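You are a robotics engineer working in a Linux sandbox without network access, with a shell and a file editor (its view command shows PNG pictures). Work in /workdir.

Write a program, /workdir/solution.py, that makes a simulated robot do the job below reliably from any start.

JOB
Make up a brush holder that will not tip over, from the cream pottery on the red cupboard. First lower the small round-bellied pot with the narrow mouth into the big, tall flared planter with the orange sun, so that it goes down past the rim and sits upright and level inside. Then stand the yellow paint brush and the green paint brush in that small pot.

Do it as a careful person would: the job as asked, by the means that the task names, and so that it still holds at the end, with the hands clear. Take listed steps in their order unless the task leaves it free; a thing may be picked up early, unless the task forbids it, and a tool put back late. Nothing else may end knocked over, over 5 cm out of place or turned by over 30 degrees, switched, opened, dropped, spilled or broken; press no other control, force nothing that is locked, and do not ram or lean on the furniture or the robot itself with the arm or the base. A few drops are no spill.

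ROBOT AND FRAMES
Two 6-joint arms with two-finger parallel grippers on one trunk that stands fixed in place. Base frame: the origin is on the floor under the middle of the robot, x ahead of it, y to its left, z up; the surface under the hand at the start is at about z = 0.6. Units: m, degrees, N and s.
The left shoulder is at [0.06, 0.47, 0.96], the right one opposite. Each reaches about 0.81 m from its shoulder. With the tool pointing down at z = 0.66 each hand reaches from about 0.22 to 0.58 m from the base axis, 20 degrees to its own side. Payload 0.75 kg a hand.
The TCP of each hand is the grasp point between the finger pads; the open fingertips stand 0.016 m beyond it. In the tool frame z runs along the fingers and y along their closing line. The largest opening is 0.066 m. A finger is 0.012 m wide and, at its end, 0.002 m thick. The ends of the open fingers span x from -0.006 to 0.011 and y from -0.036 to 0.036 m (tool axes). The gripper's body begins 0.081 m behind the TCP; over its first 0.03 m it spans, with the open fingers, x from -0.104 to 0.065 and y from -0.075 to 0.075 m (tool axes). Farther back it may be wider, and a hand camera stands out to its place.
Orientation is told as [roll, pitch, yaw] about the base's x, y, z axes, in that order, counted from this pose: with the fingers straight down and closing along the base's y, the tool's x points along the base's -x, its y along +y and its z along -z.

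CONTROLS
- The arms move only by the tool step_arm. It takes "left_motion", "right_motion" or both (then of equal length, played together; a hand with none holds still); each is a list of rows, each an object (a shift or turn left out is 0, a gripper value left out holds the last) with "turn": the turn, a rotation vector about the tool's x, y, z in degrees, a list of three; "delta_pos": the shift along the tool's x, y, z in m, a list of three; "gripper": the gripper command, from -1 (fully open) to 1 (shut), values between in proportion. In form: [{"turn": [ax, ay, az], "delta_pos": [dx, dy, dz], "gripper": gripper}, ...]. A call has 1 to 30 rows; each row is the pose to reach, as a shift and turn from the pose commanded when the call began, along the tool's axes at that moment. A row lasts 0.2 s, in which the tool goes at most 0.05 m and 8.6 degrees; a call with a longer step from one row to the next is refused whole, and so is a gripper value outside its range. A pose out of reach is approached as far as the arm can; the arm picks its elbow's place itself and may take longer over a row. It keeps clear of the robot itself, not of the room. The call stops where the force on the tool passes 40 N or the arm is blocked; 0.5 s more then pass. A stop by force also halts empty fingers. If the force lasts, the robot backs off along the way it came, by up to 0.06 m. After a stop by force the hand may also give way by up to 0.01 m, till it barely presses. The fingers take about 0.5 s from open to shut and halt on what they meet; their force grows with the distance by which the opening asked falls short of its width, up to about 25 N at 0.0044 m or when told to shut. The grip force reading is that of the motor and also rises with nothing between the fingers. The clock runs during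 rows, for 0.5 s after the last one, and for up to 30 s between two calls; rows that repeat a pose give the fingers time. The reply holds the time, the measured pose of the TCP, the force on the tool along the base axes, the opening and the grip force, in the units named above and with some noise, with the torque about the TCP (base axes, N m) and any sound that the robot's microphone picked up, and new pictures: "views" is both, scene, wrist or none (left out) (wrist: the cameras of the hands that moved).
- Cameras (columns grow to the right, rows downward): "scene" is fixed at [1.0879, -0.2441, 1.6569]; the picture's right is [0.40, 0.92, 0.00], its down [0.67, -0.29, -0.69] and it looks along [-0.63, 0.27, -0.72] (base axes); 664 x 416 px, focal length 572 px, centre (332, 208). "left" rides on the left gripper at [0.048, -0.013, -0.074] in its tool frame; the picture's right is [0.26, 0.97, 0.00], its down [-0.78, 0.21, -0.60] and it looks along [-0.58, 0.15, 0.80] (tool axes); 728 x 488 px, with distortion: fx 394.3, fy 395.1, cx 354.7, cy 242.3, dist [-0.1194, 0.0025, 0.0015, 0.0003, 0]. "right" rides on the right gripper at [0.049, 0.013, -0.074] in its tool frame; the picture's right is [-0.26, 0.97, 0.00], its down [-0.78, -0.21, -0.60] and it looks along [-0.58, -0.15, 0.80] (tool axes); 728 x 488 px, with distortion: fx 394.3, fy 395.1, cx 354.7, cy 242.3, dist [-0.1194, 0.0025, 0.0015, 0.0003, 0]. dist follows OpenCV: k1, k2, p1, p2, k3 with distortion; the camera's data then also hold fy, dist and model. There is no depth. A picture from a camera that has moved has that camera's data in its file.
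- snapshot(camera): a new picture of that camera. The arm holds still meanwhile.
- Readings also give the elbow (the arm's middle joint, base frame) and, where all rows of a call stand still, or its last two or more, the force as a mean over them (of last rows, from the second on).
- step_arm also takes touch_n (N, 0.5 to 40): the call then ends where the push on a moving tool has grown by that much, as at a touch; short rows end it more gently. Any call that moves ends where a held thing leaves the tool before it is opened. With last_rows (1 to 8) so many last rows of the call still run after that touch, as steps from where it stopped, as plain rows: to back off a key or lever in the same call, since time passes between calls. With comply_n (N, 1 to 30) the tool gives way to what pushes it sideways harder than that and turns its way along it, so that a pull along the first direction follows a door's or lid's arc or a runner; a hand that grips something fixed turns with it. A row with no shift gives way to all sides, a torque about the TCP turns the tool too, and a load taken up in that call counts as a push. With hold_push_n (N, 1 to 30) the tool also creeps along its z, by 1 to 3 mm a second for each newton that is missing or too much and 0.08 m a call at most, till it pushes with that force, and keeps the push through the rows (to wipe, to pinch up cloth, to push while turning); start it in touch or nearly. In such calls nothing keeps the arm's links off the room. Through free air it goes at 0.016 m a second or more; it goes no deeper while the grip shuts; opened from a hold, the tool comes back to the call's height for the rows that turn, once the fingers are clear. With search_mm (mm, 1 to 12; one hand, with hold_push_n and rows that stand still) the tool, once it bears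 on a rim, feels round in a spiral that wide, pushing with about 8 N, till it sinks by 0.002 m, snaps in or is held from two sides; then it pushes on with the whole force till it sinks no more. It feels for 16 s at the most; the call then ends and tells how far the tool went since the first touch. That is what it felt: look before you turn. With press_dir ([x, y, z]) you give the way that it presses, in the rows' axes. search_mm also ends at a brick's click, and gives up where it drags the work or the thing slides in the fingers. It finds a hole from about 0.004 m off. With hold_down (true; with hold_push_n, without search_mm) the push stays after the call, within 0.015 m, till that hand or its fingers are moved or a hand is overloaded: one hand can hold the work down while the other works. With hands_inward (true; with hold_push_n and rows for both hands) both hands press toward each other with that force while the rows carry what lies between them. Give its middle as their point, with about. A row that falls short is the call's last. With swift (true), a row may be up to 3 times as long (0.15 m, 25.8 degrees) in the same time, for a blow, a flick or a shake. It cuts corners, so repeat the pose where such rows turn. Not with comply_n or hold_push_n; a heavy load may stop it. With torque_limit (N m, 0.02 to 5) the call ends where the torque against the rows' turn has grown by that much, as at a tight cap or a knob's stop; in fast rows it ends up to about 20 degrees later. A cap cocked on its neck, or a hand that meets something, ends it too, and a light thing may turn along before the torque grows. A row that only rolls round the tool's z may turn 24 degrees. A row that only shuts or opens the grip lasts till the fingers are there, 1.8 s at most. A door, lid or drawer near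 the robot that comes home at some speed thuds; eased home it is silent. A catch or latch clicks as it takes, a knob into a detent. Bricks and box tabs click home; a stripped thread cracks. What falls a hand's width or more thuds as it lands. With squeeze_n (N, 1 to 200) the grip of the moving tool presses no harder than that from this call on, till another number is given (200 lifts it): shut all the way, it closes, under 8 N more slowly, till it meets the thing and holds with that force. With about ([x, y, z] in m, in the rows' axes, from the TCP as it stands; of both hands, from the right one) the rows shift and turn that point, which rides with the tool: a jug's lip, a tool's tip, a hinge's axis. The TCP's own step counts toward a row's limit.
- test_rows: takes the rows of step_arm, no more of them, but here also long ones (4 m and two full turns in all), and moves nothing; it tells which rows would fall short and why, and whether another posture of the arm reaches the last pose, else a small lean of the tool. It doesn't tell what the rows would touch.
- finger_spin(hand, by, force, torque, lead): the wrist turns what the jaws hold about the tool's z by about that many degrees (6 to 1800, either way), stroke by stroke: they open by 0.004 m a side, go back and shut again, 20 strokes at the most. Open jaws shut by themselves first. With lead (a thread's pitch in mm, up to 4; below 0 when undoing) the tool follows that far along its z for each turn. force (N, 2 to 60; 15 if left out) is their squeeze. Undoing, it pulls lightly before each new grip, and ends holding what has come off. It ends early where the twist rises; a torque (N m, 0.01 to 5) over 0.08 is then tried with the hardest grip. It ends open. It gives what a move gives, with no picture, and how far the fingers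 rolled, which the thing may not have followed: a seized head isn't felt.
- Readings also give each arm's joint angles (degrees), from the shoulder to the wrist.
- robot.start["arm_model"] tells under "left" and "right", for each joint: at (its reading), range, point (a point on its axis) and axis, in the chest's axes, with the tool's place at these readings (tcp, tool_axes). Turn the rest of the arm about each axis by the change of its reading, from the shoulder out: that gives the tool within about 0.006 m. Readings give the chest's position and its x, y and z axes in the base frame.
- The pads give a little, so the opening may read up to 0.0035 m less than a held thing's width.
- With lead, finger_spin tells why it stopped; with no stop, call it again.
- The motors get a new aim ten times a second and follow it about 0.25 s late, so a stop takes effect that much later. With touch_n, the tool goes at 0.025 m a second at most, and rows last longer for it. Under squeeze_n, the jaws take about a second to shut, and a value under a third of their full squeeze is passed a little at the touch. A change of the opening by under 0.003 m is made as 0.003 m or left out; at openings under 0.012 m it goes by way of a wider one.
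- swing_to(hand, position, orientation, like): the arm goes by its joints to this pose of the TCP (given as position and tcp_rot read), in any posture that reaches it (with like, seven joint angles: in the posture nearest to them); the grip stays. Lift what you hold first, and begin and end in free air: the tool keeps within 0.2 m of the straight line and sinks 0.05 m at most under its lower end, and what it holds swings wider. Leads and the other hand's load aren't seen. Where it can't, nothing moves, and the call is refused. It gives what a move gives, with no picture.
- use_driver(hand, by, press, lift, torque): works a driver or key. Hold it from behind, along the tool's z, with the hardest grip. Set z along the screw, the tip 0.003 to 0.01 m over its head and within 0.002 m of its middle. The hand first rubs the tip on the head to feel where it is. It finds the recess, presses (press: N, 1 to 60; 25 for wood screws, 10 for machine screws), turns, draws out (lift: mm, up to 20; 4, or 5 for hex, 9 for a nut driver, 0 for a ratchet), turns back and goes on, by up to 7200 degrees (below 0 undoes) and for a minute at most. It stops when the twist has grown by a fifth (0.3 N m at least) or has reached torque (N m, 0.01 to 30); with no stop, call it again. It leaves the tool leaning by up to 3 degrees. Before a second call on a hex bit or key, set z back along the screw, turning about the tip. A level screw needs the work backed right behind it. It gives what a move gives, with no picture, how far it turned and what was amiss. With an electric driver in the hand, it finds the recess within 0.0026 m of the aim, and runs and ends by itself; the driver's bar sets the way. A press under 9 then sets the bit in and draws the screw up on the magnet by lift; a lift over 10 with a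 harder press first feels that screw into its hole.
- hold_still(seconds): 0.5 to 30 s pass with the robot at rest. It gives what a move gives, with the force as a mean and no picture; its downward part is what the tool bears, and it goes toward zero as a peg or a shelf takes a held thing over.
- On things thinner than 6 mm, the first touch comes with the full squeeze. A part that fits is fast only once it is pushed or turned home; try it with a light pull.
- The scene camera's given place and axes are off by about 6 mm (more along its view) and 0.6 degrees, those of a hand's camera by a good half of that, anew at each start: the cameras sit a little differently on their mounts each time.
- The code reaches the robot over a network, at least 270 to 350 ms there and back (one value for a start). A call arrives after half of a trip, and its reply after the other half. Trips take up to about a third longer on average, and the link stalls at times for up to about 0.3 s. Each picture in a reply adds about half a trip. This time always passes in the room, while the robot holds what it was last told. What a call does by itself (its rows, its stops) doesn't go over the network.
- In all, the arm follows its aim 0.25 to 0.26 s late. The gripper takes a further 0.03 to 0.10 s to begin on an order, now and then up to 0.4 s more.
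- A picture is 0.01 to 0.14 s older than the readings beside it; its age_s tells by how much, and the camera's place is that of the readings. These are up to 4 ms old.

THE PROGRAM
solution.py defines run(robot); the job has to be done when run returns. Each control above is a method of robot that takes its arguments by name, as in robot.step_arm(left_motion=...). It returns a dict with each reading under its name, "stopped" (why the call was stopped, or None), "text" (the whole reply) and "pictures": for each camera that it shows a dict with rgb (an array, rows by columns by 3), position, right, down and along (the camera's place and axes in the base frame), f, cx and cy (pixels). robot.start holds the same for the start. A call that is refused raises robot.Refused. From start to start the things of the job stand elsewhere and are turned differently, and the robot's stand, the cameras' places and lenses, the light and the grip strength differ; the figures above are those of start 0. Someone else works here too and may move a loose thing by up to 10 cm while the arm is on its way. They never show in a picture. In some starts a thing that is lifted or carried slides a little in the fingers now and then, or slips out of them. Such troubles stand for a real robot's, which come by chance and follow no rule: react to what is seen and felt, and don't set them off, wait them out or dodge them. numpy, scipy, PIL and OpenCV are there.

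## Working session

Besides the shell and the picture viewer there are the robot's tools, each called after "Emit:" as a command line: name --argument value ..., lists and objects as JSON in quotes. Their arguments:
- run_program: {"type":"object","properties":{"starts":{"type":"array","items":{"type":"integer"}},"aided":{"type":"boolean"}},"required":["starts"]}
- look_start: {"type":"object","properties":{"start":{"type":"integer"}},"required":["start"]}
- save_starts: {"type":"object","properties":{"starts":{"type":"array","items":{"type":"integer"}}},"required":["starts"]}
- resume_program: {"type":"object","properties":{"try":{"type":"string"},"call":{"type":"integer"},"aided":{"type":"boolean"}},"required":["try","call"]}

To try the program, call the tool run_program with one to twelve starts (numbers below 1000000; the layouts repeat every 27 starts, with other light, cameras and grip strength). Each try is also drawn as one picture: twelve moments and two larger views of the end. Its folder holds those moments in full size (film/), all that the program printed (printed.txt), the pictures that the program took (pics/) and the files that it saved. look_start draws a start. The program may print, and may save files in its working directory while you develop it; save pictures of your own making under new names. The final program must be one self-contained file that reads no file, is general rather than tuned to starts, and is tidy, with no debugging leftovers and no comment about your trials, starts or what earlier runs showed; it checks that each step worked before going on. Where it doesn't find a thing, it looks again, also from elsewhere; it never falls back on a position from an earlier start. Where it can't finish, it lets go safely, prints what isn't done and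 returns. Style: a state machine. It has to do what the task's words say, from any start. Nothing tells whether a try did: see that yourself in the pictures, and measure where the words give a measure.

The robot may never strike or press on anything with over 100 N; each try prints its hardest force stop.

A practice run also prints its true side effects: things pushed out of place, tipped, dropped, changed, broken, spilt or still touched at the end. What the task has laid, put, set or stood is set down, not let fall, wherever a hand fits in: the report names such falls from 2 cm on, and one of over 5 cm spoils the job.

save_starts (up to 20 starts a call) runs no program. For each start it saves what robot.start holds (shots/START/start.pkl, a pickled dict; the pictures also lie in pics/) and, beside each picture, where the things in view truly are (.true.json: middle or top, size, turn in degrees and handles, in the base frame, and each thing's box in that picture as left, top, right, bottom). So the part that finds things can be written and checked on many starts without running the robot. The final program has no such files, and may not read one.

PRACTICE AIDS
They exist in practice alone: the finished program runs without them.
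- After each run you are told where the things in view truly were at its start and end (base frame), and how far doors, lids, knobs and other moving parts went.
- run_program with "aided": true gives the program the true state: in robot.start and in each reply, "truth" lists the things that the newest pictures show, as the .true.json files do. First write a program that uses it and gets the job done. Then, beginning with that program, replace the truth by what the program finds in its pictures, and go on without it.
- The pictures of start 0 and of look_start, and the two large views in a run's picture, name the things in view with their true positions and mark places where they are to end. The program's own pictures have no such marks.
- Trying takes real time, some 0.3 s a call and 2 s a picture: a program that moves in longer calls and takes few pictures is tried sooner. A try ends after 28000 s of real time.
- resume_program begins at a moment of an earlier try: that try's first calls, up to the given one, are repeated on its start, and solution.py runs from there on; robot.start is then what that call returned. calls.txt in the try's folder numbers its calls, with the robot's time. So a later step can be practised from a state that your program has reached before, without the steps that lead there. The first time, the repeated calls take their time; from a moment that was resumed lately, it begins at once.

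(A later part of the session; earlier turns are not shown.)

```bash
cd /workdir && cat src/e_find.py src/b_view.py
```

```text
# ---------------------------------------------------------------- finding things

def find_back(world, view):
    """Two sight lines to the longest straight end of the red on the far side, in the camera's frame."""
    camera = world.camera(view)
    into, best = camera.inv(), (0, None)
    along = np.arange(-0.8, 0.8, 0.01)[:, None]
    for angle in np.arange(-70, 70.1, 1) * DEG:
        normal, offsets = heading(angle), np.arange(0.35, 0.8, 0.004)
        line = offsets[:, None, None] * normal + along * heading(angle + np.pi / 2) + TOP * UP
        u = view.pixels(into.apply(line))
        red, other = view.at("red", u), 1 - np.maximum(view.at("red", u, outside=1), view.at("dark", u))
        score = (red[:-9] * red[3:-6] * (1 - red[6:-3]) * (0.5 + 0.5 * other[9:]) * view.shows(u[9:])).sum(1)
        if score.max() > best[0]:
            best = score.max(), into.apply(line[score.argmax(), [55, 105]] + 0.018 * normal)
    return best[1] if best[0] >= 15 else None


def back_edge(camera, sights):
    """Normal and distance of the top's back edge; a camera behind it sees the red end at the shelf."""
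    rays = sights @ camera.R.T
    a, b = camera.p + rays * (TOP - camera.p[2]) / rays[:, 2:]
    normal = unit(np.cross(b - a, UP))
    behind = max((camera.p - a) @ normal, 0)
    return normal, a @ normal + behind * (SHELF_Z[1] - TOP) / (camera.p[2] - TOP) + 0.005 * (behind > 0)


def vessel_scores(view, seen, vessel):
    """How well the vessel's silhouette fits the picture in each of these poses in the camera's frame."""
    ways = heading(np.arange(32) * np.pi / 16)[:, :2]
    ahead = seen.apply(vessel.rings[:11:2, ::2].reshape(-1, 3))
    u = view.pixels(ahead)
    centre = u.mean(1, keepdims=True)
    support = ((u - centre) @ ways.T).max(1)
    radius = (support[:, None] / np.maximum(ways @ ways.T, 1e-3)).min(2)[..., None]
    slack = 1.2 + 0.003 * view.f[0] / np.maximum(ahead[:, :, 2:].mean(1, keepdims=True), 0.03)
    inner, outer, middle = (centre + r * ways for r in (radius - slack, radius + slack, radius / 2))
    cream, beyond = view.at("cream", inner), view.at("red", outer)
    warm_in, warm_out = view.at("paint", inner, 1), view.at("paint", outer, 1, outside=1)
    paler = ramp(warm_in - 1.5 * warm_out, 0, 0.05) * (1 - view.at("dark", outer))
    score = cream * np.maximum(beyond, 0.6 * paler) - 0.3 * cream * view.at("cream", outer) * (1 - paler)
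    score = (score - 1.5 * view.at("red", inner) - view.at("red", middle)).mean(1)
    blue = view.at("blue", middle).mean(1)
    return score + (ramp(blue, 0.05, 0.25) - 0.8 if vessel.name == "cup" else -2 * blue)


def attitudes(tipped_too):
    """Poses of a vessel that rests on the top close to the origin."""
    offsets = np.arange(-4, 5, 2) / 1000
    x, y, angle, lean = grid(offsets, offsets, [0], [0])
    if tipped_too:
        more = grid(2 * offsets, 2 * offsets, np.arange(0, 360, 30) * DEG, [REST_TILTS[1]])
        x, y, angle, lean = np.hstack([[x, y, angle, lean], more])
    return fallen(np.c_[x, y], angle, lean)


def find_vessels(world, view, wanted):
    """Poses for those of the wanted vessels that the picture shows standing on the top."""
    camera = world.camera(view)
    into, spots = camera.inv(), top_points(0.006).reshape(-1, 3)
    spots = spots[world.inset(spots) > 0.01]
    spots = spots[into.apply(spots)[:, 2] > 0.1]
    options = []
    for vessel in wanted:
        nearby = attitudes(vessel.name == "pot" and world.upset)
        body = spots + 0.6 * vessel.height * UP
        u = view.pixels(into.apply(body))
        likely = spots[view.at("blue" if vessel.name == "cup" else "cream", u, 3) > 0.3]
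        scores = vessel_scores(view, into @ Pose(likely, np.eye(3)), vessel) if len(likely) else np.zeros(0)
        while len(scores) and scores.max() > 0.1:
            spot = likely[scores.argmax()]
            poses = nearby.shifted(spot * [1, 1, 0])
            fine = vessel_scores(view, into @ poses, vessel)
            options.append((fine.max(), vessel, spot, poses[fine.argmax()]))
            scores[length(likely - spot) < 0.04] = 0
    taken = [(v, world.middle(v)) for v in world.vessels()]
    found = {}
    for score, vessel, spot, pose in sorted(options, key=lambda option: -option[0]):
        clear = all(length((spot - p)[:2]) > 0.7 * (vessel.radius + other.radius) for other, p in taken)
        if score > 0.42 and vessel not in found and clear:
            found[vessel] = pose
            taken.append((vessel, spot))
    return found


def pot_scores(world, view, poses, blur):
    """How well a picture shows the pot's silhouette and mouth in each of these poses; `blur` is in metres."""
    pot, camera = world.things["pot"], world.camera(view)
    seen, ways = camera.inv() @ poses, heading(np.arange(24) * np.pi / 12)[:, :2]
    if seen.p[:, 2].min() < 0.06:
        return np.zeros(poses.shape)
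    blur = max(round(blur * view.f[0] / seen.p[:, 2].mean()), 1)
    u = view.pixels(seen.apply(pot.rings[[0, 2, 4, 6, 8, 10], ::2].reshape(-1, 3)))
    at = view.across(np.take_along_axis(u, (u @ ways.T).argmax(1)[..., None], 1), ways, blur)
    silhouette = at("cream", -1.5) * (at("red", 1.5) - 0.2 * at("cream", 1.5)) - at("red", -1.5)
    u = view.pixels(seen.apply(pot.rings[-1, ::2]))
    at = view.across(u, ring_normals(u), blur)
    lip = np.minimum(rough_lip(at, None), 0.6) - 0.2 * at("cream", -1.5)
    return silhouette.mean(1) + ramp(pot.facing(seen), 0.1, 0.3) * lip.mean(1)


def find_attitude(world, views, spot):
    """The pose of the pot on the top near this spot, upright or on its side, that fits the pictures best."""
    random, found = world.random, []
    for lean in REST_TILTS:
        spread = np.r_[0.012, 0.012, 2.0 * (lean > 0)]
        guesses = np.r_[spot[:2], 0] + spread * random.standard_normal((600 if lean else 200, 3))
        for blur, shrink in ((0.003, 0.3), (0.002, 0.15), (0.0012, 0.08)):
            poses = fallen(guesses[:, :2], guesses[:, 2], lean)
            scores = sum(pot_scores(world, view, poses, blur) for view in views)
            guesses = np.repeat(guesses[np.argsort(-scores)[:12]], 25, 0)
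            guesses += shrink * spread * [1, 1, 0.4] * random.standard_normal(guesses.shape)
        found.append((scores.max() - 0.03 * len(views) * (lean > 0), poses[scores.argmax()]))
    return max(found, key=lambda pair: pair[0])


def find_nested(world, view):
    """The pose of the pot if the picture shows its mouth inside the planter, or None."""
    pot, planter, camera = world.things["pot"], world.things["planter"], world.camera(view)
    into, random, middle = camera.inv(), world.random, 0.042
    centre = world.where(planter).p + (FLOOR + middle) * UP
    if not view.shows(view.pixels(into.apply(centre[None] + 0.04 * UP)), 20)[0] or into.apply(centre[None])[0, 2] < 0.1:
        return None
    scale = view.f[0] / length(centre - camera.p)
    spread = np.r_[0.004, 0.004, 0.002, 0.3, 0.3, 0]
    guesses = random.standard_normal((3000, 6)) * spread * random.uniform(0.1, 1.5, (3000, 1))
    for blur in np.round(np.maximum(scale * np.array([0.002, 0.0015, 0.001]), 1)):
        poses = Pose(centre + guesses[:, :3], rot(guesses[:, 3:])) @ Pose(-middle * UP, np.eye(3))
        ring = poses.apply(pot.rings[-1, ::2])
        u = view.pixels(into.apply(ring))
        score = rough_lip(view.across(u, unit(u - u.mean(1, keepdims=True)), blur), None)
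        order = np.argsort(-score.sum(1))[:60]
        plain = ~world.hidden(ring[order].reshape(-1, 3), camera.p, view, but=pot).reshape(len(order), -1)
        score = (np.minimum(score[order], 0.6) * plain).mean(1) - 0.1 * length(guesses[order, 3:])
        best = poses[order[score.argmax()]]
        guesses = np.repeat(guesses[order[np.argsort(-score)[:10]]], 80, 0)
        guesses += random.standard_normal(guesses.shape) * spread * np.r_[[0.25] * 3, [0.12] * 3]
    return best if score.max() > 0.36 else None


def find_lying(world, view, brush):
    """The pose of a brush that the picture shows lying on the top, or None."""
    camera = world.camera(view)
    into, points = camera.inv(), top_points(0.002, TOP + Brush.RADIUS)
    ahead = into.apply(points)
    u = view.pixels(ahead)
    paint = view.at("paint", u).astype("f4")
    ridge = cv2.morphologyEx(paint, cv2.MORPH_TOPHAT, np.ones((11, 11), "u1"))
    ground = cv2.blur(view.at("ground", u).astype("f4"), (13, 13))
    mask = (ridge > 0.2) & (paint > 0.3) & (ground > 0.2) & (ahead[..., 2] > 0.03) & (world.inset(points) > -0.03)
    count, labels = cv2.connectedComponents(cv2.dilate(mask.astype("u1"), np.ones((3, 3), "u1")))
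    s = np.arange(-0.02, 0.2, 0.004)
    handle, head = (s > 0.002) & (s < Brush.HANDLE - 0.002), (s > Brush.HANDLE + 0.002) & (s < Brush.LENGTH - 0.008)
    outside = (s < -0.002) | (s > Brush.LENGTH + 0.002)
    best = 14, None
    for label in range(1, count):
        member = mask & (labels == label)
        part = points[member]
        if len(part) < 12 or (np.mean(view.at("green", u[member]) > 0.25) > 0.1) != (brush.name == "green"):
            continue
        scale = view.f[0] / ahead[member][:, 2].mean()
        if np.percentile(view.at("vivid", u[member]), 80) < min(0.25 + 0.0003 * scale, 0.55):
            continue
        centre = part.mean(0)
        line = np.linalg.svd(part - centre, full_matrices=False)[2][0]
        for way in (line, -line):
            starts = centre - np.arange(0, Brush.HANDLE, 0.002)[:, None] * way
            trace = starts[:, None] + s[:, None] * way
            on, left, right = (view.pixels(into.apply(trace + k * np.cross(UP, way))) for k in (0, 0.012, -0.012))
            plain = ~world.hidden(trace.reshape(-1, 3), camera.p, view).reshape(trace.shape[:2]) & view.shows(on)
            colour = ramp(view.at("paint", on) - np.maximum(view.at("paint", left), view.at("paint", right)), 0.1, 0.3)
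            red = view.at("red", on) * (1 - colour)
            flanked = np.minimum(view.at("red", left), view.at("red", right))
            score = handle * (colour - red) + head * (0.6 * flanked * (1 - red) - 0.3 * red - 1.5 * colour) \
                + outside * (0.3 * red - colour)
            score = (score * plain).sum(1)
            if score.max() > best[0]:
                best = score.max(), lying(starts[score.argmax()] + way * Brush.LENGTH / 2, bearing(way))
    return best[1]


def brush_scores(world, view, brush, poses, hidden_too=False):
    """How well the picture shows a brush's handle and bristles, and no more of them, in each of these poses."""
    s = np.r_[np.linspace(6, 124, 20), -20, -12, -5, 135, 142, 149, 160, 166, 172, 186, 193] / 1000
    handle_weights, bristle_weights = np.repeat([1, -1, -2, 0], [20, 3, 3, 5]), np.repeat([0, 1.5, -2], [26, 3, 2])
    points = poses.apply(s[:, None] * UP)
    ahead = view.fitted.inv().apply(points)
    u = view.pixels(ahead)
    at = view.across(u, unit(u[:, 19:20] - u[:, :1])[..., ::-1] * [1, -1])
    core, aside = at(brush.name, 0), 2 + 1.7 * brush.thickness(s) * view.f[0] / np.maximum(ahead[..., 2], 0.03)
    handle = ramp(core - np.maximum(at(brush.name, aside), at(brush.name, -aside)), 0.015, 0.08) * ramp(core, 0.35, 0.5)
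    bristles = ramp(np.minimum(at("shade", aside), at("shade", -aside)) - at("shade", 0), 0.5, 1.5)
    if not hidden_too:
        handle[:, :20] *= ~world.hidden(points[:, :20].reshape(-1, 3), view.fitted.p, view, margin=0).reshape(-1, 20)
    spread_out = np.minimum(length(u[:, 19] - u[:, 0]) / (5 * aside[:, :20].mean(1)), 1)
    return spread_out * (handle @ handle_weights + bristles @ bristle_weights) / 22


def standing_poses(world):
    """Poses of a brush with its foot in the pot and leaning on its rim."""
    pot = world.things["pot"]
    x, y, toward = grid(*[np.arange(-0.032, 0.033, 0.004)] * 2, np.arange(0, 360, 4) * DEG)
    foot = np.c_[x, y, FLOOR + 0.001 + np.maximum(np.hypot(x, y) - 0.026, 0)]
    axis = unit((pot.mouth - Brush.RADIUS) * heading(toward) + pot.height * UP - foot)
    return (world.where(pot) @ pointing(foot, axis))[np.hypot(x, y) < 0.034]


def stray_poses(world, views, brush, vessel):
    """Likely poses of a brush anywhere about a vessel, from the places in which the pictures agree on its colour."""
    random, side, votes = world.random, np.arange(-0.15, 0.15, 0.003), 0
    points = world.where(vessel).p + np.stack(grid(side, side, np.arange(0.003, 0.19, 0.003)), -1)
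    for view in views:
        size = 9 if view.camera == "scene" else 27
        ridge = cv2.morphologyEx(view.maps[brush.name], cv2.MORPH_TOPHAT, np.ones((size, size), "u1"))
        u = view.pixels(view.fitted.inv().apply(points))
        votes += ramp(sample(ridge, u), 0.08, 0.25) * ramp(view.at(brush.name, u), 0.35, 0.55)
    a, b = points[random.choice(np.argsort(-votes)[:400], (2, 4000))]
    axis = unit(a - b + 1e-6)
    middle = a + axis * random.uniform(-0.06, 0.06, (len(a), 1))
    for spread in (1, 0.6, 0.3, 0.15):
        poses = pointing(middle - axis * Brush.HANDLE / 2, axis)
        best = np.repeat(np.argsort(-sum(brush_scores(world, view, brush, poses, True) for view in views))[:20], 50)
        shift, slide, turn = spread * random.standard_normal((3, len(best), 3))
        middle, axis = middle[best] + 0.003 * shift + 0.012 * slide[:, :1] * axis[best], unit(axis[best] + 0.06 * turn)
    return poses


def stands_in_pot(world, pose):
    pot = world.things["pot"]
    local = world.where(pot).inv() @ pose
    crossing = local.p + local.axis * (pot.height - local.p[2]) / max(local.axis[2], 0.1)
    return local.axis[2] > 0.6 and local.p[2] < 0.03 and max(length(local.p[:2]), length(crossing[:2])) < pot.radii[-1]


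def locate_brush(world, views, brush, vessel):
    """Finds a brush in the pot or astray at a vessel; returns how many of the pictures show it."""
    def fit(poses):
        poses = poses[np.argsort(-sum(brush_scores(world, view, brush, poses, True) for view in views))[:200]]
        scores = np.array([brush_scores(world, view, brush, poses) for view in views])
        best = scores.sum(0).argmax()
        return poses[best], np.sort(scores[:, best])[::-1]

    pot, pose, scores = world.things["pot"], None, np.zeros(2)
    if pot.inside is vessel:
        pose, scores = fit(standing_poses(world))
    if sum(view.camera != "scene" for view in views) > 1:
        stray, better = fit(stray_poses(world, views, brush, vessel))
        if better[1] > 0.4 and better.sum() > 1.25 * scores.sum():
            pose, scores = stray, better
    if scores[0] < 0.55 and scores.sum() < 0.9:
        return 0
    if max(pose.p[2], (pose.p + Brush.LENGTH * pose.axis)[2]) < TOP + 0.016:
        world.put_on_top(brush, pose, 0.004)
    else:
        world.put_inside(brush, pose, pot if pot.inside is vessel and stands_in_pot(world, pose) else vessel)
    for view in views:
        world.update(view, [brush])
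    return max((scores > 0.3).sum(), 1)


def has_gone(world, view, thing):
    """Whether the picture shows the bare top where the thing should be."""
    colour, bare, _ = world.evidence(view, thing)
    return bare > 0.12 and bare > 0.2 * colour


def observe(world, view):
    """Takes in a picture: refines what is known, drops what has gone and finds what is missing."""
    things, pot, planter = world.things.values(), world.things["pot"], world.things["planter"]
    if view.camera != "scene":
        fingers = world.fingers[view.camera]
        world.redraw(view.camera, 0.1)
        if view.readings[view.camera].width > 0.02:
            world.update(view, [fingers])
        fingers.blot_out(view, world.camera(view).inv() @ world.where(fingers, view))
    if world.back_seen is None:
        sights = find_back(world, view)
        world.back_seen = None if sights is None else (view, sights)
    if world.back_seen:
        world.back = back_edge(world.camera(world.back_seen[0]), world.back_seen[1])
    before, fresh = (world.x.copy(), world.P.copy()), {}

    def fit():
        world.x, world.P = before[0].copy(), before[1].copy()
        for thing, (pose, vessel) in fresh.items():
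            world.forget(thing)
            if vessel:
                world.put_inside(thing, pose, vessel)
            else:
                world.put_on_top(thing, pose, 0.01)
        return world.update(view, [t for t in things if t.known])

    def adopt(poses, vessel=None):
        poses = {thing: (pose, vessel) for thing, pose in poses.items() if pose is not None}
        fresh.update(poses)
        return fit() if poses else matched

    matched = fit()
    gone = [t for t in things if t.known and t.on_top and has_gone(world, view, t)]
    if gone:
        for thing in gone + [t for vessel in gone for t in world.contents(vessel)]:
            world.forget(thing)
        world.bare[:] = False
        matched = fit()
    if world.back is not None:
        matched = adopt(find_vessels(world, view, [t for t in things if isinstance(t, Vessel) and not t.known]))
        if planter.known and not pot.known:
            matched = adopt({pot: find_nested(world, view)}, planter)
        matched = adopt({t: find_lying(world, view, t) for t in things if isinstance(t, Brush) and not t.known})
    view.fitted, view.matched = world.camera(view), matched
    ahead = view.fitted.inv().apply(CELLS)
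    if view.camera == "scene" or view.matches() > 40:
        world.bare |= (view.at("red", view.pixels(ahead), 2) > 0.95) & (ahead[..., 2] > 0.05)


# ---------------------------------------------------------------- pictures

def sample(image, u, outside=0.0):
    """Bilinear lookup of an image at pixel positions of any shape."""
    h, w = image.shape
    x, y = np.nan_to_num(u[..., 0], nan=-9), np.nan_to_num(u[..., 1], nan=-9)
    inside = (x >= 0) & (y >= 0) & (x < w - 1) & (y < h - 1)
    x, y = np.where(inside, x, 0), np.where(inside, y, 0)
    i, j = y.astype(int), x.astype(int)
    a, b, flat, k = y - i, x - j, image.ravel(), i * w + j
    value = (1 - a) * ((1 - b) * flat[k] + b * flat[k + 1]) + a * ((1 - b) * flat[k + w] + b * flat[k + w + 1])
    return np.where(inside, value, outside)


def ramp(value, low, high):
    return np.clip((value - low) / (high - low), 0, 1)


class View:
    """One picture with its camera data, the arms' readings and its colour maps."""

    def __init__(self, camera, picture, readings):
        self.camera, self.readings = camera, dict(readings)
        u, _, v = np.linalg.svd(np.stack([picture["right"], picture["down"], picture["along"]], 1))
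        self.given = Pose(picture["position"], u @ v)
        self.fitted = self.given       # the camera's pose as estimated with this picture
        self.matched = {}              # for each thing, how many of its points matched and how many were in view
        self.f = np.array([picture["f"], picture.get("fy", picture["f"])])
        self.centre = np.array([picture["cx"], picture["cy"]]) - 0.5
        self.dist = picture.get("dist", np.zeros(5))
        self.size = np.array(picture["rgb"].shape[1::-1])
        R, G, B = cv2.split(cv2.GaussianBlur(picture["rgb"].astype("f4"), (0, 0), 0.7))
        peak = np.maximum(np.maximum(R, G), B)
        paint, greenness = np.clip((G - B) / (peak + 12), 0, 1), ramp(G / (R + 1), 1.0, 1.2)
        vivid = paint / 2 + np.log1p(np.maximum(G - B, 0) / 8) / 6
        red = (R > 28) & (R > 1.8 * G) & (R > 1.6 * B) & (G - B < 0.12 * R)
        self.maps = {
            "light": G,
            "shade": np.sqrt(peak),
            "dark": peak < 32,
            "red": red,
            "ground": red | (G > 70) & (paint < 0.08),
            "cream": (G > 35) & (G > 0.28 * R) & (G - B > 0.03 * G) & (G < 1.15 * R),
            "blue": (B > 30) & (B > 1.6 * R) & (B > G),
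            "paint": paint,
            "vivid": vivid,
            "yellow": vivid * (1 - greenness),
            "green": vivid * greenness,
        }
        self.maps = {name: image.astype("f4") for name, image in self.maps.items()}

    def matches(self):
        return sum(fits for fits, _ in self.matched.values())

    def at(self, name, u, blur=0, outside=0.0):
        if blur and (name, blur) not in self.maps:
            self.maps[name, blur] = cv2.GaussianBlur(self.maps[name], (0, 0), blur)
        return sample(self.maps[(name, blur) if blur else name], u, outside)

    def pixels(self, points):
        """Pixel positions of points in the camera's frame."""
        x = points[..., :2] / np.maximum(points[..., 2:], 1e-3)
        r2 = np.minimum((x * x).sum(-1, keepdims=True), 2.4)
        k, a, b = self.dist, x[..., :1], x[..., 1:]
        skew = np.concatenate([2 * k[2] * a * b + k[3] * (r2 + 2 * a * a),
                               k[2] * (r2 + 2 * b * b) + 2 * k[3] * a * b], -1)
        return (x * (1 + k[0] * r2 + k[1] * r2 * r2) + np.where(r2 < 2.4, skew, 0)) * self.f + self.centre

    def shows(self, u, border=3):
        return np.all((u > border) & (u < self.size - 1 - border), -1)

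    def across(self, u, normal, blur=0):
        """A lookup of the maps at so many pixels, or units of the blur, along the normals."""
        return lambda name, by: self.at(name, u + np.multiply(by, blur or 1)[..., None] * normal, blur)


def best_step(score, steps, reach):
    """Where each row of scores peaks within its reach, and whether the peak counts."""
    score = np.where(np.abs(steps) <= reach[:, None] + 0.5, score, 0)
    weighted = score * (1 - 0.4 * np.square(steps / (reach[:, None] + 0.5)))
    rows, j = np.arange(len(score)), np.clip(weighted.argmax(1), 1, len(steps) - 2)
    before, peak, after = score[rows, j - 1], score[rows, j], score[rows, j + 1]
    fine = np.clip(0.5 * (before - after) / np.minimum(before - 2 * peak + after, -1e-6), -1, 1)
    offset = steps[j] + fine * (steps[1] - steps[0])
    return offset, (peak > 0.3) & (np.abs(offset) < reach)
```

```bash
cd /workdir && cat src/d_world.py src/a_kin.py
```

```text
# ---------------------------------------------------------------- the estimate of the world

def top_points(step, z=TOP):
    """A grid over all of the level that the top can take up, as rows by columns by 3."""
    x, y = np.meshgrid(np.arange(0.05, 0.85, step), np.arange(-0.8, 0.8, step), indexing="ij")
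    return np.stack([x, y, np.full_like(x, z)], -1)


CELLS = top_points(0.01)
DRIFT = np.r_[[0.0013] * 3, [0.3 * DEG] * 3]   # part of a tool's error that changes with the posture


class World:
    """Kalman filter over the errors of the cameras and arms and over the poses of the things."""

    def __init__(self):
        self.things = make_things()
        self.fingers = {hand: Fingers(hand) for hand in HANDS}
        self.readings, self.mounts = {}, {}
        self.back = None               # the top's back edge: its normal and its distance
        self.back_seen = None          # the picture that showed it, and two sight lines to it
        self.upset = False             # whether something may have fallen since it was last looked at
        self.bare = np.zeros(CELLS.shape[:2], bool)
        self.random = np.random.default_rng(0)
        spreads = {"scene": np.r_[0.003, 0.003, 0.010, [0.4 * DEG] * 3]}
        for hand in HANDS:
            spreads[hand, "joints"] = np.array([1, 0.7, 1, 1.5, 2.5, 4]) * DEG
            spreads[hand, "mount"] = np.r_[0.0025, 0.0025, 0.005, [0.3 * DEG] * 3]
            spreads[hand, "offset"] = np.full(3, 0.002)
            spreads[hand, "drift"] = DRIFT
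        for name in self.things:
            spreads[name] = np.zeros(6)
            spreads[name, "waves"] = np.full(8 if isinstance(self.things[name], Vessel) else 0, 0.7)
        ends = np.cumsum([len(s) for s in spreads.values()])
        self.at = {key: slice(end - len(s), end) for (key, s), end in zip(spreads.items(), ends)}
        self.P = np.diag(np.concatenate(list(spreads.values())) ** 2)
        self.x = np.zeros(len(self.P))
        self.x[self.at["scene"]][2] = 0.006

    # poses for the estimate, or for a batch of states X

    def error(self, key, X=None):
        e = (self.x if X is None else X)[..., self.at[key]]
        return Pose(e[..., :3], rot(e[..., 3:]))

    def tool(self, hand, reading=None, X=None):
        """Where the tool truly is when the motors give this reading."""
        X, reading = self.x if X is None else X, reading or self.readings[hand]
        bent = tool_at(hand, reading.q + X[..., self.at[hand, "joints"]])
        pose = bent @ tool_at(hand, reading.q).inv() @ reading.pose
        drift = self.error((hand, "drift"), X)
        return Pose(pose.p + drift.p, drift.R @ pose.R) @ Pose(X[..., self.at[hand, "offset"]], np.eye(3))

    def joints(self, hand):
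        return inverse(hand, self.tool(hand))

    def motor_joints(self, hand, q):
        """What the motors have to read for the arm to stand at the true joint vectors q."""
        pose = tool_at(hand, q) @ Pose(-self.x[self.at[hand, "offset"]], np.eye(3))
        drift = self.error((hand, "drift"))
        exact = inverse(hand, Pose(pose.p - drift.p, drift.R.T @ pose.R))
        return np.where(np.abs(exact - q).max(-1, keepdims=True) < 0.3, exact, q) - self.x[self.at[hand, "joints"]]

    def camera(self, view, X=None):
        if view.camera == "scene":
            return view.given @ self.error("scene", X)
        reading = view.readings[view.camera]
        mount = self.mounts.setdefault(view.camera, reading.pose.inv() @ view.given)
        return self.tool(view.camera, reading, X) @ mount @ self.error((view.camera, "mount"), X)

    def local(self, thing, X=None):
        """A thing's pose in the frame of what carries it."""
        if thing.name not in self.at:
            return thing.pose
        e = self.error(thing.name, X)
        return Pose(thing.pose.p + e.p, e.R @ thing.pose.R)

    def where(self, thing, view=None, X=None):
        if thing.hand is None:
            return self.local(thing, X)
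        return self.tool(thing.hand, view and view.readings[thing.hand], X) @ self.local(thing, X)

    def middle(self, thing):
        pose = self.where(thing)
        return pose.p + pose.axis * thing.height / 2

    def waves(self, thing, X=None):
        return (self.x if X is None else X)[..., self.at.get((thing.name, "waves"), slice(0))]

    def is_bare(self, points):
        """Whether some picture has shown the bare top under these points."""
        i, j = (np.round((points[..., k] - CELLS[0, 0, k]) / 0.01).astype(int) for k in (0, 1))
        return self.bare[np.clip(i, 0, len(self.bare) - 1), np.clip(j, 0, self.bare.shape[1] - 1)]

    def inset(self, points):
        """How far points are inside the top's front and back edges."""
        depth = self.back[1] - points @ self.back[0]
        return np.minimum(depth, TOP_DEPTH - depth)

    def vessels(self):
        return [t for t in self.things.values() if t.known and isinstance(t, Vessel)]

    def contents(self, vessel):
        return [t for t in self.things.values() if t.inside and vessel in (t.inside, t.inside.inside)]

    # changes of the world

    def reset(self, key, covariance):
        block = self.at[key]
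        self.x[block], self.P[block], self.P[:, block] = 0, 0, 0
        self.P[block, block] = covariance

    def put(self, thing, pose, shift, turn, hand=None, inside=None, pivot=None):
        """Sets a thing's pose with fresh spreads of position and of rotation about a pivot."""
        thing.pose, thing.hand, thing.inside = pose, hand, inside
        self.reset(thing.name, 0)
        self.loosen(thing, shift, turn, pivot)

    def loosen(self, thing, shift, turn=(0, 0, 0), pivot=None):
        """Widens the spread of a pose; `shift` and `turn` are spreads by axis or rows of directions."""
        shift, turn = (np.diag(a) if np.ndim(a) == 1 else np.array(a) for a in (shift, turn))
        arm = np.zeros(3) if pivot is None else self.local(thing).p - pivot
        modes = np.block([[shift, 0 * shift], [np.cross(turn, arm), turn]])
        self.P[self.at[thing.name], self.at[thing.name]] += modes.T @ modes

    def put_on_top(self, thing, pose, spread):
        self.forget(thing)
        middle = pose.p + pose.axis * thing.height / 2
        if isinstance(thing, Brush):
            pose = lying(middle, bearing(pose.axis))
            self.put(thing, pose, [spread, spread, 0.0003], [0, 0, 10 * spread], pivot=np.r_[middle[:2], pose.p[2]])
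        elif is_tipped(pose):
            self.put(thing, pose, [spread, spread, 0.001], [25 * spread * UP, 3 * DEG * pose.R[:, 1], 0 * UP], pivot=middle)
        else:
            self.put(thing, Pose(np.r_[pose.p[:2], TOP], np.eye(3)), [spread, spread, 0], [0, 0, 0])

    def put_inside(self, thing, pose, vessel):
        """Sets the pose of the pot in the planter, or of a brush that stands in or leans on a vessel."""
        if isinstance(thing, Vessel):
            self.put(thing, pose, [0.003] * 3, np.array([4, 4, 2]) * DEG, None, vessel, pose.p + 0.04 * pose.axis)
        else:
            self.put(thing, pose, [0.004, 0.004, 0.001], np.full(3, 3 * DEG), None, vessel, pose.p + 0.08 * pose.axis)

    def allow_slide(self, thing):
        """Widens the spread of a held thing's pose by what it can slide and swivel between the pads."""
        if isinstance(thing, Vessel):
            self.loosen(thing, [0.0025, 0.0005, 0.0025], np.array([4, 5, 2]) * DEG, np.zeros(3))
        else:
            shifts = [0.005 * self.local(thing).axis, [0, 0.0003, 0], [0, 0, 0.001]]
            self.loosen(thing, shifts, np.array([0.5, 3, 0.5]) * DEG, np.zeros(3))

    def forget(self, thing):
        thing.pose = thing.hand = thing.inside = None
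        self.reset((thing.name, "waves"), np.eye(len(self.waves(thing))) / 2)

    def note_reading(self, hand, reading):
        moved = length(reading.q - self.readings[hand].q) if hand in self.readings else 0
        self.readings[hand] = reading
        self.redraw(hand, moved / 0.8)

    def redraw(self, hand, amount):
        """Lets the posture-bound part of a tool's error fade and be renewed."""
        block, keep = self.at[hand, "drift"], np.exp(-amount)
        self.x[block] *= keep
        self.P[block] *= keep
        self.P[:, block] *= keep
        self.P[block, block] += (1 - keep ** 2) * np.diag(DRIFT ** 2)

    # what a picture can show

    def hidden(self, points, eye, view=None, but=None, margin=0.003):
        """Whether the beam, the shelf or a vessel lies between the eye and points in the base frame."""
        def level(z):
            t = (z - points[:, 2]) / (eye[2] - points[:, 2] + 1e-9)
            return points + t[:, None] * (eye - points), (t > 0) & (t < 1)

        covered = np.zeros(len(points), bool)
        for z in BEAM_Z:
            p, between = level(z)
            covered |= between & (p[:, 0] < BEAM_FRONT + margin) & (np.abs(p[:, 1]) < BEAM_SIDE)
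        if self.back:
            p, between = level(SHELF_Z[1])
            covered |= between & (p @ self.back[0] > self.back[1] - 0.01)
        for vessel in self.vessels():
            if vessel is not but:
                into = self.where(vessel, view).inv()
                covered |= vessel.hides(into.apply(points), into.apply(eye[None])[0], margin)
        return covered

    def visible(self, view, thing, points, X=None):
        """Pixel positions of a thing's points, which of them are in plain view, and pixels per metre."""
        camera, points = self.camera(view, X), self.where(thing, view, X).apply(points)
        ahead = camera.inv().apply(points)
        u = view.pixels(ahead)
        ok = view.shows(u) & (ahead[:, 2] > 0.03)
        if not isinstance(thing, Fingers):
            ok &= ~self.hidden(points, camera.p, view, but=thing)
        return u, ok, view.f[0] / np.maximum(ahead[:, 2:], 0.03)

    def evidence(self, view, thing):
        """How many of a thing's probe points show its colour, show the bare top, and could be seen."""
        seen = self.camera(view).inv() @ self.where(thing, view)
        if seen.p[2] < 0.02 and isinstance(thing, Vessel):
            return 0, 0, 0
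        probes = thing.probes(view, seen, self.waves(thing))
        u, ok, _ = self.visible(view, thing, probes)
        colour = thing.colour(view, u)
        counts = colour, ramp(view.at("red", u, 1.2), 0.8, 0.95), 1 - view.at("dark", u) * (1 - colour)
        return tuple(float(c[ok].sum()) / len(probes) for c in counts)

    # the filter's update

    def project(self, view, thing, feature, X):
        points = feature.points
        if feature.bend is not None:
            points = points + np.einsum("nik,...k->...ni", feature.bend, self.waves(thing, X))
        return view.pixels((self.camera(view, X).inv() @ self.where(thing, view, X)).apply(points))

    def gather(self, view, things, x):
        """The features that this state puts in the picture, with their pixels and Jacobians."""
        found, X = [], x + 1e-6 * np.eye(len(x))
        for thing in things:
            seen, waves = self.camera(view, x).inv() @ self.where(thing, view, x), self.waves(thing, x)
            if seen.p[2] < 0.02 and isinstance(thing, Vessel):
                continue
            for feature in thing.features(view, seen, waves):
                points = feature.points if feature.bend is None else feature.points + feature.bend @ waves
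                u, ok, scale = self.visible(view, thing, points, x)
                if ok.any():
                    J = ((self.project(view, thing, feature, X) - u) * feature.normal).sum(-1).T / 1e-6
                    found.append((thing, feature, u, ok, scale, J))
        return found

    def align(self, view, things, root):
        """A first guess by random search, for pictures that may lie many pixels off the estimate."""
        x, modes = self.x, root.T
        for blur in (5, 3, 2):
            found = self.gather(view, things, x)
            if not found:
                break
            X = x + self.random.standard_normal((700, len(modes))) @ modes
            score = np.zeros(len(X))
            for thing, feature, _, ok, scale, _ in found:
                at = view.across(self.project(view, thing, feature, X), feature.normal, blur)
                score += feature.rough(at, scale[:, 0] / blur)[:, ok].sum(1)
            best = X[np.argsort(-score)[:25]]
            x = best[:8].mean(0)
            modes = np.vstack([(best - x) / 6, 0.2 * root.T])
        return x

    def update(self, view, things):
        """Fits the estimate to a picture; returns the share of each thing's features that matched."""
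        values, vectors = np.linalg.eigh(self.P)
        root = vectors * np.sqrt(np.maximum(values, 0))
        x, spread, matched = self.x, root, {}
        doubt = [length(J[ok] @ root) for _, _, _, ok, _, J in self.gather(view, things, x)]
        if not doubt:
            return matched
        if np.percentile(np.concatenate(doubt), 70) > 4:
            x = self.align(view, things, root)
        for span in (14, 9, 6, 4, 3):
            rows = []
            for thing, feature, u, ok, scale, J in self.gather(view, things, x):
                reach = np.minimum(3 + 3 * length(J @ root), np.clip(3 * length(J @ spread), span, 25))
                steps = np.arange(-np.ceil(reach[ok].max()) - 1, reach[ok].max() + 2, 0.5)
                normal = feature.normal[:, None]
                score = feature.respond(view.across(u[:, None] + steps[:, None] * normal, normal), scale)
                offset, good = best_step(score, steps, reach)
                good &= ok
                noise = np.hypot(0.5, (0.0002 if isinstance(thing, Fingers) else 0.0005) * scale[good, 0])
                if len(ok) == 2:
                    noise = 2.5 * noise
                rows.append((thing, ok.sum(), J[good], offset[good], noise, np.maximum(2 * noise, reach[good] / 4)))
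            if not sum(len(row[3]) for row in rows):
                return matched
            J, offset, noise, soft = (np.concatenate([row[k] for row in rows]) for k in range(2, 6))
            shared = np.concatenate([np.full(len(row[3]), max(1, len(row[3]) / 10)) for row in rows])
            A, target, residual = J @ root, offset + J @ (x - self.x), offset
            for k in (2, 1, 1, 1):
                weight = 1 / (shared * noise ** 2 * (1 + (residual / (k * soft)) ** 2) ** 2)
                information = np.eye(len(x)) + A.T @ (A * weight[:, None])
                z = np.linalg.solve(information, A.T @ (weight * target))
                residual = target - A @ z
            x, spread = self.x + root @ z, root @ np.linalg.cholesky(np.linalg.inv(information))
        self.x, self.P = x, spread @ spread.T
        fits = np.split(np.abs(residual) < 2 * noise + 0.5, np.cumsum([len(row[3]) for row in rows]))
        for (thing, count, *_), fit in zip(rows, fits):
            matched[thing.name] = matched.get(thing.name, 0) + np.array([fit.sum(), count])
        return matched


def is_tipped(pose):
    return tilt(pose) > 45 * DEG


def fallen(middle, angle, lean):
    """Poses of the pot at rest on the top, by its middle and the heading and lean of its axis."""
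    R = axis_rot(2, angle) @ axis_rot(1, lean)
    return Pose(middle[..., :2] @ np.eye(2, 3) + (TOP + POT_MIDDLE) * UP - POT_MIDDLE * R[..., 2], R)


def pointing(foot, axis):
    """Poses of a brush by its handle's end and its axis; x points down as far as it can."""
    return Pose(foot, axis_rot(2, bearing(axis)) @ axis_rot(1, np.arccos(np.clip(axis[..., 2], -1, 1))))


def lying(middle, angle):
    """Poses of a brush that lies on the top, by its middle and the heading of its bristles."""
    axis = heading(angle)
    return pointing(middle * [1, 1, 0] + (TOP + Brush.RADIUS) * UP - axis * Brush.LENGTH / 2, axis)
"""Builds a brush holder: the small pot goes into the planter, then both brushes into the pot.

The cameras are tied to the arms by a Kalman filter that matches outlines of the known shapes.
A sampling planner picks hand, grip and path, and a state machine runs the job.
"""
from collections import namedtuple

import cv2
import numpy as np
from scipy.sparse.csgraph import dijkstra
from scipy.spatial.transform import Rotation

# ---------------------------------------------------------------- geometry and kinematics

HANDS = ("left", "right")
UP = np.array([0.0, 0.0, 1.0])
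DOWN_POSE = np.diag([-1.0, 1.0, -1.0])
DEG = np.pi / 180

SHOULDER = {"left": np.array([0.06, 0.47, 0.96]), "right": np.array([0.06, -0.47, 0.96])}
UPPER, UPPER_BEND, FORE, HAND = 0.30585, 11.227 * DEG, 0.30, 0.1998
FLANGE = np.array([[0.0, 0, 1], [0, 1, 0], [-1, 0, 0]])
FULL_OPEN = 0.066


def other_hand(hand):
    return HANDS[hand == "left"]


def unit(v):
    v = np.asarray(v, float)
    return v / (length(v)[..., None] + 1e-12)


def length(v):
    return np.sqrt(np.sum(np.square(v), -1))


def rot(vec):
    vec = np.asarray(vec, float)
    return Rotation.from_rotvec(vec.reshape(-1, 3)).as_matrix().reshape(vec.shape + (3,))


def rotvec(R):
    return Rotation.from_matrix(R.reshape(-1, 3, 3)).as_rotvec().reshape(R.shape[:-1])


def axis_rot(axis, angle):
    """Rotation matrices about a coordinate axis for an array of angles."""
    angle = np.asarray(angle, float)
    c, s = np.cos(angle), np.sin(angle)
    i, j = (axis + 1) % 3, (axis + 2) % 3
    R = np.zeros(angle.shape + (3, 3))
    R[..., axis, axis] = 1
    R[..., i, i], R[..., j, j], R[..., i, j], R[..., j, i] = c, c, -s, s
    return R


def heading(angle):
    angle = np.asarray(angle, float)
    return np.stack([np.cos(angle), np.sin(angle), np.zeros_like(angle)], -1)


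def bearing(v):
    return np.arctan2(v[..., 1], v[..., 0])


def tilt(pose):
    return np.arccos(np.clip(pose.axis[..., 2], -1, 1))


def grid(*axes):
    """All combinations of the given values, one flat array for each axis."""
    return [a.ravel() for a in np.meshgrid(*axes, indexing="ij")]


class Pose:
    """A rigid pose, or an array of them that broadcasts like any numpy array."""

    def __init__(self, p, R):
        p, R = np.asarray(p, float), np.asarray(R, float)
        self.shape = np.broadcast_shapes(p.shape[:-1], R.shape[:-2])
        self.p, self.R = np.broadcast_to(p, self.shape + (3,)), np.broadcast_to(R, self.shape + (3, 3))

    def __getitem__(self, index):
        return Pose(self.p[index], self.R[index])

    def __matmul__(self, other):
        return Pose(self.p + (self.R @ other.p[..., None])[..., 0], self.R @ other.R)

    def inv(self):
        Rt = np.swapaxes(self.R, -1, -2)
        return Pose(-(Rt @ self.p[..., None])[..., 0], Rt)

    def apply(self, points):
        return self.p[..., None, :] + points @ np.swapaxes(self.R, -1, -2)

    def shifted(self, offset):
        return Pose(self.p + offset, self.R)

    def toward(self, other, share):
        share = np.asarray(share, float)[..., None]
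        return Pose(self.p + share * (other.p - self.p), rot(share * rotvec(other.R @ self.inv().R)) @ self.R)

    @property
    def axis(self):
        return self.R[..., 2]


def forward(hand, q):
    """Elbow, wrist and tool pose for joint vectors of any leading shape."""
    q = np.asarray(q, float)
    Rz = axis_rot(2, q[..., 0])
    elbow = SHOULDER[hand] + UPPER * (Rz @ axis_rot(1, q[..., 1] + UPPER_BEND))[..., 2]
    Rf = Rz @ axis_rot(1, q[..., 1] + q[..., 2])
    wrist = elbow + FORE * Rf[..., 0]
    R = Rf @ axis_rot(0, q[..., 3]) @ axis_rot(1, q[..., 4]) @ axis_rot(0, q[..., 5]) @ FLANGE
    return elbow, wrist, Pose(wrist + HAND * R[..., 2], R)


def tool_at(hand, q):
    return forward(hand, q)[2]


def inverse(hand, pose):
    """Elbow-up, wrist-down joint vectors for tool poses; NaN where a pose is out of reach."""
    w = pose.p - HAND * pose.axis - SHOULDER[hand]
    q0 = bearing(w)
    r = np.hypot(w[..., 0], w[..., 1])
    d = np.hypot(r, w[..., 2])
    with np.errstate(invalid="ignore"):
        a = np.arccos((UPPER ** 2 + d ** 2 - FORE ** 2) / (2 * UPPER * d))
        b = np.arccos((FORE ** 2 + d ** 2 - UPPER ** 2) / (2 * FORE * d))
    rise = np.arctan2(w[..., 2], r)
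    q1 = np.pi / 2 - rise - a - UPPER_BEND
    q2 = b - rise - q1
    M = np.swapaxes(axis_rot(2, q0) @ axis_rot(1, q1 + q2), -1, -2) @ pose.R @ FLANGE.T
    q4 = np.arccos(np.clip(M[..., 0, 0], -1, 1))
    q3 = np.arctan2(M[..., 1, 0], -M[..., 2, 0])
    q5 = np.arctan2(M[..., 0, 1], M[..., 0, 2])
    return np.stack([q0, q1, q2, q3, q4, q5], -1)


Reading = namedtuple("Reading", "q pose width angles")


def read_arm(hand, reply):
    R = Rotation.from_euler("xyz", reply[hand + "_tcp_rot"], degrees=True).as_matrix() @ DOWN_POSE
    a, s = reply[hand + "_joint angles"], -1 if hand == "left" else 1
    q = np.radians([s * a[0], a[1], a[3] - 90, s * a[4], a[5], s * a[6]])
    return Reading(q, Pose(reply[hand + "_position"], R), reply[hand + "_grip_width"], a)
```

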